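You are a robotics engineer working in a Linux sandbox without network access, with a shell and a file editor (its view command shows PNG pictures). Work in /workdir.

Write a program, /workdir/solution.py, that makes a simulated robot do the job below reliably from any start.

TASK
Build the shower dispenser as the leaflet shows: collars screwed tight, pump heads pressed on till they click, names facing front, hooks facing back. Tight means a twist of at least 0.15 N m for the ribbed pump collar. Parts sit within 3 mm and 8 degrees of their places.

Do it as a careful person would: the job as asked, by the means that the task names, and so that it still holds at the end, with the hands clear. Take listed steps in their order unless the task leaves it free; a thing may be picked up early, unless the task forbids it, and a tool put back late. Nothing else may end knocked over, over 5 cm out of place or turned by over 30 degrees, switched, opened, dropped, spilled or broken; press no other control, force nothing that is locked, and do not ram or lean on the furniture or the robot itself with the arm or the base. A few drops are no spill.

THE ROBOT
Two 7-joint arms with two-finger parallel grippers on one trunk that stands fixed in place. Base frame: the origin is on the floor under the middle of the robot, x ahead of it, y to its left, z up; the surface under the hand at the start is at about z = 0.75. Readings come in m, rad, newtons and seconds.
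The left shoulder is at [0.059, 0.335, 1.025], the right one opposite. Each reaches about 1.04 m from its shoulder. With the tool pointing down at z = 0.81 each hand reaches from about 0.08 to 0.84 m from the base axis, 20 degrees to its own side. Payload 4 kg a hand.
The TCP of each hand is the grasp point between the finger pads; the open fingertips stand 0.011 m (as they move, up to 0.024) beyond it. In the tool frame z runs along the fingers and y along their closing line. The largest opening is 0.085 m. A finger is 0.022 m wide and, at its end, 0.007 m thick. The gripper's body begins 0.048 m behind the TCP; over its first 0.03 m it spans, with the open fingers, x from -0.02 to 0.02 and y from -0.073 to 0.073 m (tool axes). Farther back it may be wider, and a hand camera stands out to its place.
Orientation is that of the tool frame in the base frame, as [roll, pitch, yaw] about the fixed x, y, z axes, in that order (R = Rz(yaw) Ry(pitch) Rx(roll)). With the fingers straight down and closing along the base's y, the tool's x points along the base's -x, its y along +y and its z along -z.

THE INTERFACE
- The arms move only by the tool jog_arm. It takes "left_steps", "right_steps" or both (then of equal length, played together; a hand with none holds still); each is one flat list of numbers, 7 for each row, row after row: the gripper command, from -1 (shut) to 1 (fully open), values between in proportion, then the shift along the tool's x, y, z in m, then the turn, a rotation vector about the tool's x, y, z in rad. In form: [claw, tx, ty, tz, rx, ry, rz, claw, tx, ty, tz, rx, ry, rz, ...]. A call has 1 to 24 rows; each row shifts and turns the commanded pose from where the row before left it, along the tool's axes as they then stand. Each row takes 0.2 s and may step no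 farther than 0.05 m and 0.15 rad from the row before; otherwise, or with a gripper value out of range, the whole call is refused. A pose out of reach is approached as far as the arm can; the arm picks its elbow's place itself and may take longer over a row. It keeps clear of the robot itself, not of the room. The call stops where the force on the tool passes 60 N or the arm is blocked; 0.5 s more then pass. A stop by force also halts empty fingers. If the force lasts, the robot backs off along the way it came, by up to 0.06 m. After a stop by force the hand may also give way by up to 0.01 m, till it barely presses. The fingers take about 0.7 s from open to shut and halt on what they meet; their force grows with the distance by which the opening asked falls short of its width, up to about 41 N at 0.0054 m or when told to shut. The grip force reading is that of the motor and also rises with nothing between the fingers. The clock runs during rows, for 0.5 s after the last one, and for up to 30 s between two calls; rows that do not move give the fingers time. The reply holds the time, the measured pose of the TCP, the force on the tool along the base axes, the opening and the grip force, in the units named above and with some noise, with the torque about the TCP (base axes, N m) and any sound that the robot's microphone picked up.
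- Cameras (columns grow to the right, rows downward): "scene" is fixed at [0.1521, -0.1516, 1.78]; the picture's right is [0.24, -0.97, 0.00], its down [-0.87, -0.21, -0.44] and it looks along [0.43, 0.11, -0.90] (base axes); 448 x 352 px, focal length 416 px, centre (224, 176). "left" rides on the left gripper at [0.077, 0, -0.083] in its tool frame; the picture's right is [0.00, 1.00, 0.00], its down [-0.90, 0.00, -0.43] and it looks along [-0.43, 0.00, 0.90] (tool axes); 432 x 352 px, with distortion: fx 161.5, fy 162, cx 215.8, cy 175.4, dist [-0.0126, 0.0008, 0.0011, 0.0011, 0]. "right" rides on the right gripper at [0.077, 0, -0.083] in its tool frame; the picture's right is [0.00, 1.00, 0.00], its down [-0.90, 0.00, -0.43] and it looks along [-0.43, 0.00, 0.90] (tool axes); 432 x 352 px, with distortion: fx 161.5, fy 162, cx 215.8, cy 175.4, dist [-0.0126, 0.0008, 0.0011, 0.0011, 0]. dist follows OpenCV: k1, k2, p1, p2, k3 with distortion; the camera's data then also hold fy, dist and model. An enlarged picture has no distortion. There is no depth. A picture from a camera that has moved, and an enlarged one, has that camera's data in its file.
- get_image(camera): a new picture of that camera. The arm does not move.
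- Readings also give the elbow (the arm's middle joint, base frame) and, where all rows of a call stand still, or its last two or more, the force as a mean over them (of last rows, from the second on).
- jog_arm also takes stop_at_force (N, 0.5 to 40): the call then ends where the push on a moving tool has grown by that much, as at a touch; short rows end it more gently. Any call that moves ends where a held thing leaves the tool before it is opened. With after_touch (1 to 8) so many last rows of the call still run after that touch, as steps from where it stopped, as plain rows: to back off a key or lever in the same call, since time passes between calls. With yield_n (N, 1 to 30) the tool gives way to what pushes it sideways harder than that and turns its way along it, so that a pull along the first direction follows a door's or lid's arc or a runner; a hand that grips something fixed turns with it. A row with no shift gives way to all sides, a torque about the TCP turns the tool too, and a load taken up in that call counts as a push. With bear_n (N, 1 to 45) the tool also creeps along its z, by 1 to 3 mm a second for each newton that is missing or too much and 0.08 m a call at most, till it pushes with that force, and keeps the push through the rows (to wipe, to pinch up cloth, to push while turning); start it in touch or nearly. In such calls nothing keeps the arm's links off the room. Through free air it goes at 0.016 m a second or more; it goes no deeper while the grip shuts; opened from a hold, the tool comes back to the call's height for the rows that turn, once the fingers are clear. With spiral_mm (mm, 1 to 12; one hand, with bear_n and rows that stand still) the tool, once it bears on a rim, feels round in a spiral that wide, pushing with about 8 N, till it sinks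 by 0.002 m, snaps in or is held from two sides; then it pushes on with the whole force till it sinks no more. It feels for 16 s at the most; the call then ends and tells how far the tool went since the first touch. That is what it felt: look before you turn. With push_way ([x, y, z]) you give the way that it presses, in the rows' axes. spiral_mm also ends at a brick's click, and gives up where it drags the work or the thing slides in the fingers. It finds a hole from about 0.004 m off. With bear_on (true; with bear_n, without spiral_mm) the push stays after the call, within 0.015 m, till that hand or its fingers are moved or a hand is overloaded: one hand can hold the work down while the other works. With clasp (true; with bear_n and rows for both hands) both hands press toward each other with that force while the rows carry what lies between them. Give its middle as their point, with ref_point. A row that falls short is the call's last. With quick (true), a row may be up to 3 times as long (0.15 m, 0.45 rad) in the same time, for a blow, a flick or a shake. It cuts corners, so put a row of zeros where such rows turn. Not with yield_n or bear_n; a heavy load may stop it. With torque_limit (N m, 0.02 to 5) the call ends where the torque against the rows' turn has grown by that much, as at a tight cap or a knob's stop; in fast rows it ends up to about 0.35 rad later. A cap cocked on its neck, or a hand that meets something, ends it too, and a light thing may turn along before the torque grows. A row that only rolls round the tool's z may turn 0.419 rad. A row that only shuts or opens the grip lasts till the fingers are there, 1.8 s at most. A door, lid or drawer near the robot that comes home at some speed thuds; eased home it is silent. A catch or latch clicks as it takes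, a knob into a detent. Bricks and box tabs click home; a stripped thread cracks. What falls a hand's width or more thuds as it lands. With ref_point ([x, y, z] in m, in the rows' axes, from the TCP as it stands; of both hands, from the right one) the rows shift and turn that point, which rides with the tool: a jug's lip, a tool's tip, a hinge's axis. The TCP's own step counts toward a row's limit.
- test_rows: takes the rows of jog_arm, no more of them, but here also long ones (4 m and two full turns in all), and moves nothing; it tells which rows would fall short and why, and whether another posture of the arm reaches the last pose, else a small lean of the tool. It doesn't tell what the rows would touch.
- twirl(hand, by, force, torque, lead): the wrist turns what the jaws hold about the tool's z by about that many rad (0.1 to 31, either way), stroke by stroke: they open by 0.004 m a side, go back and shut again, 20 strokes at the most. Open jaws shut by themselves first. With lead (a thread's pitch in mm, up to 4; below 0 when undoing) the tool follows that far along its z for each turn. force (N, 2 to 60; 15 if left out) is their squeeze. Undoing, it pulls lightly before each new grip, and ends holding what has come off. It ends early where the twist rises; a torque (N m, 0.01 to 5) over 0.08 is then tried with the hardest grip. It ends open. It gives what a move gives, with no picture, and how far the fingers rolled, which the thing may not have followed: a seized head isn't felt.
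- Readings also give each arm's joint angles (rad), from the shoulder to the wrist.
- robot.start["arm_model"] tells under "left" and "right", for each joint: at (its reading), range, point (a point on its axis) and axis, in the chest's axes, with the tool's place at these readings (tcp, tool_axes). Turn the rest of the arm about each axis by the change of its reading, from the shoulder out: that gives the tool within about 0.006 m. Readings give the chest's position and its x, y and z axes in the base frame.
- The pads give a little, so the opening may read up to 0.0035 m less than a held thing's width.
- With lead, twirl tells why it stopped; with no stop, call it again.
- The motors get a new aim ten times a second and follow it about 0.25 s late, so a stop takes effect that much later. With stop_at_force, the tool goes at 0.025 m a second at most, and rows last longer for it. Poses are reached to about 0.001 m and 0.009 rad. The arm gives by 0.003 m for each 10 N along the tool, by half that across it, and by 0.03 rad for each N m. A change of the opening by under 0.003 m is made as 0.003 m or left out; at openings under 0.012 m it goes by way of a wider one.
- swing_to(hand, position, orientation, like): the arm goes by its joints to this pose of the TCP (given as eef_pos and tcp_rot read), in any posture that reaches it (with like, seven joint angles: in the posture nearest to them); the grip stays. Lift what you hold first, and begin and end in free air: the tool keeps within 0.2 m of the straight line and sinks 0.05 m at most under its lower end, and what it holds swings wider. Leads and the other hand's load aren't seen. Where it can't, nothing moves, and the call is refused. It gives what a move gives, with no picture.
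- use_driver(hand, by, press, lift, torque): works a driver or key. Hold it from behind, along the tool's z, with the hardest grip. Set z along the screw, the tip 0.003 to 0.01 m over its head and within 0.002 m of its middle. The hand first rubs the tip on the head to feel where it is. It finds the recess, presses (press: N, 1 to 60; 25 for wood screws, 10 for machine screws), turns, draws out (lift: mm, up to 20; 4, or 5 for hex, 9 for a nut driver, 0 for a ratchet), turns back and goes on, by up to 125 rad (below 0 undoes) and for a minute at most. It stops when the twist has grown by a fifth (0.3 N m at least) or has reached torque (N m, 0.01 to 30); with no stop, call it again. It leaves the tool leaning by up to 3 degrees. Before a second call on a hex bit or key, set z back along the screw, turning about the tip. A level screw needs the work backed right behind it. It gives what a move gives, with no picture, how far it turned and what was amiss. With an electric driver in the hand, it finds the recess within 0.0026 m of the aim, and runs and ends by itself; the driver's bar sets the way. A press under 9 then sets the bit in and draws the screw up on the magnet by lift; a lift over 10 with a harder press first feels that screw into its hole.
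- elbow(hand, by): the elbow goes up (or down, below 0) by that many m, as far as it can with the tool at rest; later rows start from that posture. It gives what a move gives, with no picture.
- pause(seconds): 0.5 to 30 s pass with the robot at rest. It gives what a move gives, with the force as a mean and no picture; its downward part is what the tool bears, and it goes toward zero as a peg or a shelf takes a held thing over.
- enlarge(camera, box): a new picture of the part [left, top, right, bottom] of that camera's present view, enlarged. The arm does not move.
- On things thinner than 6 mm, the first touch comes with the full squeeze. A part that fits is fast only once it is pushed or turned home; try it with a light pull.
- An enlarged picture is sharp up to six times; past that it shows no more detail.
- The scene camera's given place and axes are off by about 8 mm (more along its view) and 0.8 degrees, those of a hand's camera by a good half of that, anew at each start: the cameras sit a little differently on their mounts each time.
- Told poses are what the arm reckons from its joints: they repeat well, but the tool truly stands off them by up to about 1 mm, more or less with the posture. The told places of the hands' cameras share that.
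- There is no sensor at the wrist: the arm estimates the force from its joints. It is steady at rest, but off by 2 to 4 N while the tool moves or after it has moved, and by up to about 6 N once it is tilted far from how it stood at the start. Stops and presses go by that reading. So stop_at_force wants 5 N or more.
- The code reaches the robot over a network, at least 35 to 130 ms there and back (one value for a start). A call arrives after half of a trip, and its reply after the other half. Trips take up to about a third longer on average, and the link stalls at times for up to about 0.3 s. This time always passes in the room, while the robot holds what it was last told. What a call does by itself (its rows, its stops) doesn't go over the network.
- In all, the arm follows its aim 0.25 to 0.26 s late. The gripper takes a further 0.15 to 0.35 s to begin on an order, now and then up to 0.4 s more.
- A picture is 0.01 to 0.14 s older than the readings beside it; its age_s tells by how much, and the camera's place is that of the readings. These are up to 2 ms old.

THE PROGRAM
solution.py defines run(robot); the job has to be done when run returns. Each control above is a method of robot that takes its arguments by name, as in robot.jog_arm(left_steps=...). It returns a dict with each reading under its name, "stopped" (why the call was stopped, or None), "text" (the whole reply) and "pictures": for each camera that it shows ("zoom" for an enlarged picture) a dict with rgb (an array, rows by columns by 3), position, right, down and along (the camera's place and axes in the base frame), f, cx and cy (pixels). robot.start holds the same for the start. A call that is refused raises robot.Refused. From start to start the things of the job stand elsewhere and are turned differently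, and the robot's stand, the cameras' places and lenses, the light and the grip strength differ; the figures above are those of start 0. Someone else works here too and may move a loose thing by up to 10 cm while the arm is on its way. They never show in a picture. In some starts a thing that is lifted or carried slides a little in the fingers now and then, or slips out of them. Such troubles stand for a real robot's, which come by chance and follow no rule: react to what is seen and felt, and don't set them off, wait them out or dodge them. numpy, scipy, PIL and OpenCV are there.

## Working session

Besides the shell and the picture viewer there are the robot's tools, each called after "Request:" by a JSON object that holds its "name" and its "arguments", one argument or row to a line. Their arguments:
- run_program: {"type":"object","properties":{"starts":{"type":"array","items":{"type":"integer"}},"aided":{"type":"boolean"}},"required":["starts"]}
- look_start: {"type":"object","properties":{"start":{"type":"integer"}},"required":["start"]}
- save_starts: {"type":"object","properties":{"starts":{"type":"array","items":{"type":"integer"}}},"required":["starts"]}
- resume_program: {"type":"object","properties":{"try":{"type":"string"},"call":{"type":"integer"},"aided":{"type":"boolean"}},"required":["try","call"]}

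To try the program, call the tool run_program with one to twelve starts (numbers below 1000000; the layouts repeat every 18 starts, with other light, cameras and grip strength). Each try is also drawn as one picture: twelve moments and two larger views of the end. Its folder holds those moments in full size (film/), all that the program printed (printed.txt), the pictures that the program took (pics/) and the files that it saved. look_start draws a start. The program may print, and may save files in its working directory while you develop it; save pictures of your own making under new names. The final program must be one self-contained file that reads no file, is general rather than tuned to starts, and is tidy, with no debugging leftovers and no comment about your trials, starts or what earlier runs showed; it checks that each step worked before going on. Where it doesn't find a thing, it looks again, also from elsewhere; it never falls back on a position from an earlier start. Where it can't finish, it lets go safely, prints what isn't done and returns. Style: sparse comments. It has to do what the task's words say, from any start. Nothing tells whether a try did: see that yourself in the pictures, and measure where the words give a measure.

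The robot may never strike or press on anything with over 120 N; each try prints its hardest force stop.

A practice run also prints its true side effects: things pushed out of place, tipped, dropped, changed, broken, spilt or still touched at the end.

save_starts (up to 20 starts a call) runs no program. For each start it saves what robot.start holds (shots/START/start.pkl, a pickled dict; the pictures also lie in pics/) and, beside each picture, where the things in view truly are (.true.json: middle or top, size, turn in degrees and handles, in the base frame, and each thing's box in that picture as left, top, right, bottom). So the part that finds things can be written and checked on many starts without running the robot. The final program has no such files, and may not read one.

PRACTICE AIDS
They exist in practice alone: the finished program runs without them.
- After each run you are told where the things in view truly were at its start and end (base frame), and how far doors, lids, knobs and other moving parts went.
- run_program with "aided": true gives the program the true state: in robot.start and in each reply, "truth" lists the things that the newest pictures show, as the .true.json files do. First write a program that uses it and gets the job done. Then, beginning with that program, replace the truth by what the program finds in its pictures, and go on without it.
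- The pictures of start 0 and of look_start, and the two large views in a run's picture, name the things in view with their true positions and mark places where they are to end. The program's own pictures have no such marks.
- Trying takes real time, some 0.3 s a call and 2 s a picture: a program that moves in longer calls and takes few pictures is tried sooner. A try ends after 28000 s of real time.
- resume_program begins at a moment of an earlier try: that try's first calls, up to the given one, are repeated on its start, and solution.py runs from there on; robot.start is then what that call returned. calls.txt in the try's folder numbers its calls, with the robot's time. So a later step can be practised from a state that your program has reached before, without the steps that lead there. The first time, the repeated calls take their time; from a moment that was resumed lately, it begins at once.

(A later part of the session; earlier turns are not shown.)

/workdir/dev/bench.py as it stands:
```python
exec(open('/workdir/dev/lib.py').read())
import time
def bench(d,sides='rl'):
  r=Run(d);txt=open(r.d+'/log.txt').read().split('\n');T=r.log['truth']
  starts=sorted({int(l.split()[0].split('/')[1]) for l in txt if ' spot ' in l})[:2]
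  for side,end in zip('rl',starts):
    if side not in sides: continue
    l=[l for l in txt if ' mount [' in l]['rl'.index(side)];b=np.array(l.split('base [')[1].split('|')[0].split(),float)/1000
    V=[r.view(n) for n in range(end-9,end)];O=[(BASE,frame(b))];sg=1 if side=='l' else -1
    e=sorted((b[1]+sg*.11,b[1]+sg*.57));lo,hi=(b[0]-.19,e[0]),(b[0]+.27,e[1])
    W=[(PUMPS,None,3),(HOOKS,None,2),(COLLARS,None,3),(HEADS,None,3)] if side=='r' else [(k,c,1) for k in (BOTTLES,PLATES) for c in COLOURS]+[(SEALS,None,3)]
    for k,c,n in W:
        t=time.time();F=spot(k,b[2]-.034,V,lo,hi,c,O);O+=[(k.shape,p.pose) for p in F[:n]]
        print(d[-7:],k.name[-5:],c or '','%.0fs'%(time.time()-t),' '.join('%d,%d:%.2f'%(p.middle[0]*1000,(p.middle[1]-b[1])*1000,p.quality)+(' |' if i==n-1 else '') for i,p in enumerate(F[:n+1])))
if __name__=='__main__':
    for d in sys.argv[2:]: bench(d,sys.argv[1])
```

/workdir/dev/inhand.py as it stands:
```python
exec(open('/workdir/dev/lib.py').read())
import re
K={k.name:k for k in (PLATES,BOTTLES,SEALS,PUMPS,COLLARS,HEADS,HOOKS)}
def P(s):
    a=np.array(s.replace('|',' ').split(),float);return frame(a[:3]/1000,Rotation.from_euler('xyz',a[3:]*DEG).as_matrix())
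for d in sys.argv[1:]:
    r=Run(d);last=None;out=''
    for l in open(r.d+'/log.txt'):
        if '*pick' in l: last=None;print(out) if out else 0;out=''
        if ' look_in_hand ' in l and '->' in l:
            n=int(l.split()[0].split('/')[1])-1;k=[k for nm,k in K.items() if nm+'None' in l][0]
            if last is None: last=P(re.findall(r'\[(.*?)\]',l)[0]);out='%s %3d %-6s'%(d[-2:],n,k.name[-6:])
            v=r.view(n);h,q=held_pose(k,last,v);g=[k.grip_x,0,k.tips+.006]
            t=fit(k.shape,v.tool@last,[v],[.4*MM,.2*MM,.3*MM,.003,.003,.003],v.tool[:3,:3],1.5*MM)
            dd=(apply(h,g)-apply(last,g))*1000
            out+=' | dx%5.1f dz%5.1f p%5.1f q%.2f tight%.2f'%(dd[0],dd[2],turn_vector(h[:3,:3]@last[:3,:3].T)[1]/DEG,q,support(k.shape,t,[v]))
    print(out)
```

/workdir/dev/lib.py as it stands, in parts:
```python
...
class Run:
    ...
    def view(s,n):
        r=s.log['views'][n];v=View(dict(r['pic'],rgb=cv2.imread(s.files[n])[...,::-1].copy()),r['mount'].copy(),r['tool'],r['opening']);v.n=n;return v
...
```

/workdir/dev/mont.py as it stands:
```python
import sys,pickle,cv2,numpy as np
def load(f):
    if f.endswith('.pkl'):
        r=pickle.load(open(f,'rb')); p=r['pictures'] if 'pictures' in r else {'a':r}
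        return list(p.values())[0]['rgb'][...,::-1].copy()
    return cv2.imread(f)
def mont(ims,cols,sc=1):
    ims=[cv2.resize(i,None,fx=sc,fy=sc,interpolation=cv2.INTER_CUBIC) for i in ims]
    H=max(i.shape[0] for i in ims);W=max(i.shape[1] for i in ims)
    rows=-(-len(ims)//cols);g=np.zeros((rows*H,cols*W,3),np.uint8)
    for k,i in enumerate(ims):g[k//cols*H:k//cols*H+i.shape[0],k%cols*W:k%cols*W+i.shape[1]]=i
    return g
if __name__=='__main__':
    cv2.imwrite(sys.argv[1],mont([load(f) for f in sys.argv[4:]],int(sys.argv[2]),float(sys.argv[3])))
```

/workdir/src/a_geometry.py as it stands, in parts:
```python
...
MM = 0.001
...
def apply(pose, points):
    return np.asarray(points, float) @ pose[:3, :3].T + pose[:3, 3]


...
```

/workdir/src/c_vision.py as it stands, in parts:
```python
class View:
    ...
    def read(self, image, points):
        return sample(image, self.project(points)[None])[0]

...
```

View /workdir/tmp/a.png

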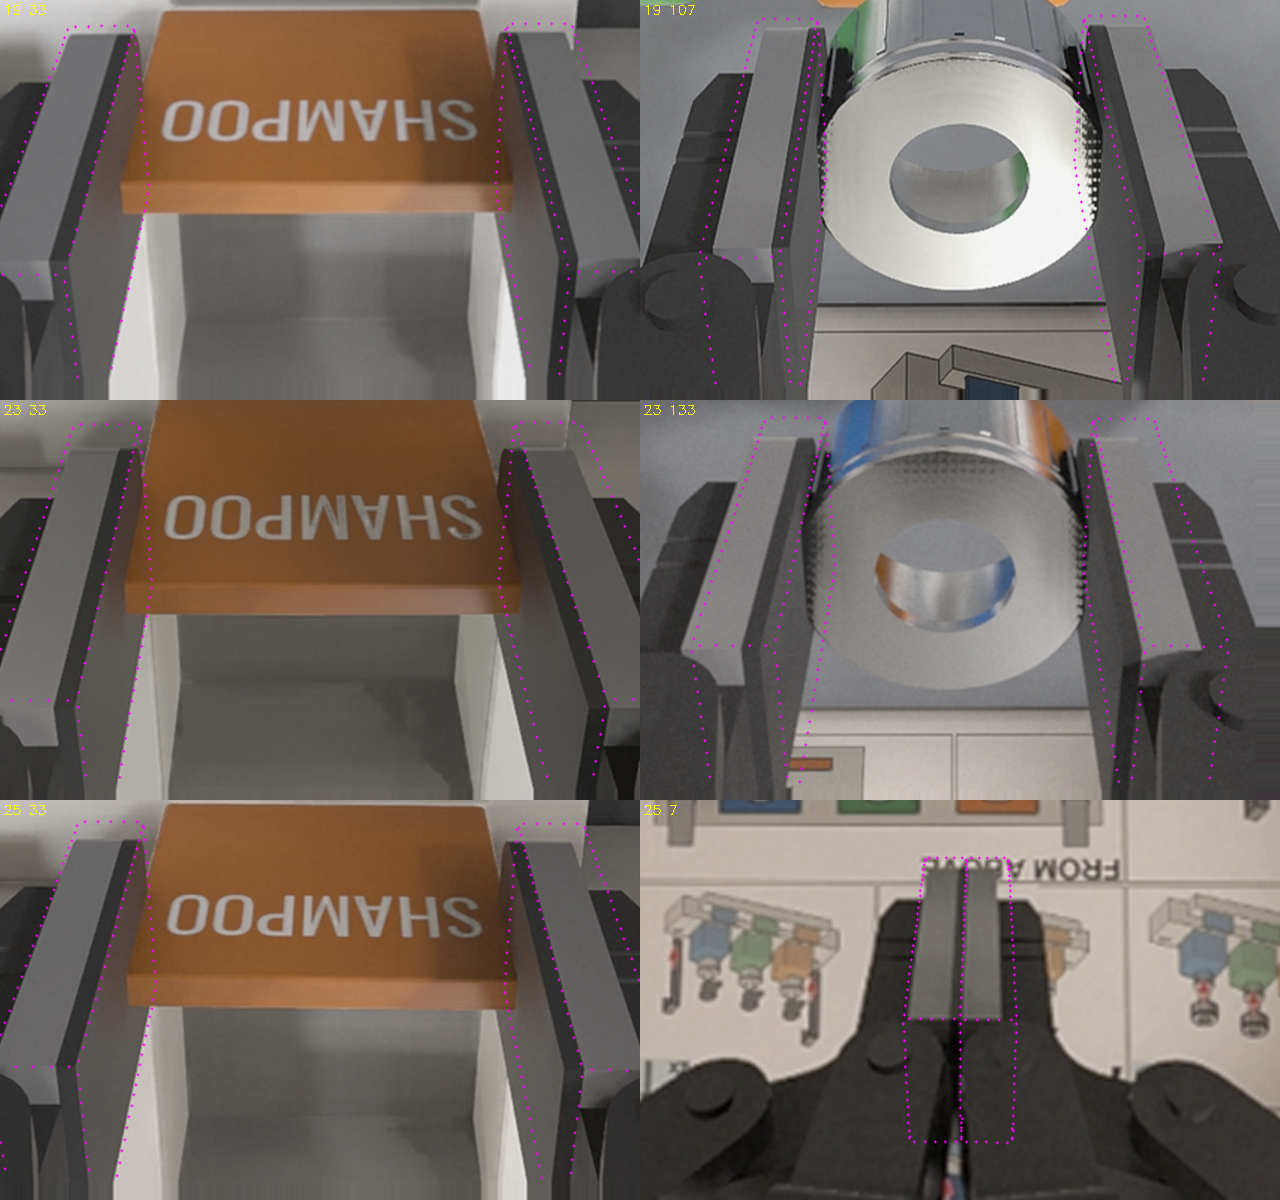

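```bash
cd /workdir
cat > tmp/t.py <<'E'
exec(open('/workdir/dev/lib.py').read())
for d in ('008','009_start19','009_start23','009_start25','010_start19','010_start23','010_start25'):
    v=Run(d).view(7);g=v.smooth.mean(2)
    def prof(P): return v.read(g,apply(v.tool,P*MM))
    ys=np.arange(-11,11,.05);p=np.mean([prof(np.c_[11+0*ys,ys,z+0*ys]) for z in np.arange(-10,10,1.)],0);dp=np.gradient(cv2.GaussianBlur(p[None],(0,0),3)[0])
    l=ys[ys<-3][dp[ys<-3].argmax()];r=ys[ys>3][dp[ys>3].argmin()];c=(l+r)/2
    zs=np.arange(-20,30,.05);p=np.mean([prof(np.c_[11+0*zs,y+0*zs,zs]) for y in c+np.array([-4,-3,3,4])],0);dp=np.gradient(cv2.GaussianBlur(p[None],(0,0),3)[0])
    print(d,'y %.2f half %.2f'%(c,(r-l)/2),'z0 %.2f z1 %.2f'%(zs[zs<0][dp[zs<0].argmax()],zs[zs>15][abs(dp[zs>15]).argmax()]),v.rgb.shape,round(v.f))
E
python3 tmp/t.py
```

```text
008 y 0.58 half 5.83 z0 -13.15 z1 22.65 (349, 432, 3) 248
009_start19 y 0.48 half 5.78 z0 -12.85 z1 21.45 (349, 432, 3) 253
009_start23 y -1.22 half 5.78 z0 -13.50 z1 20.50 (349, 432, 3) 247
009_start25 y -0.60 half 5.80 z0 -13.00 z1 22.70 (349, 432, 3) 251
010_start19 y 0.20 half 5.80 z0 -12.50 z1 26.75 (349, 432, 3) 254
010_start23 y -1.45 half 5.75 z0 -13.55 z1 20.25 (349, 432, 3) 248
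010_start25 y -0.70 half 5.80 z0 -13.40 z1 20.70 (349, 432, 3) 251
```

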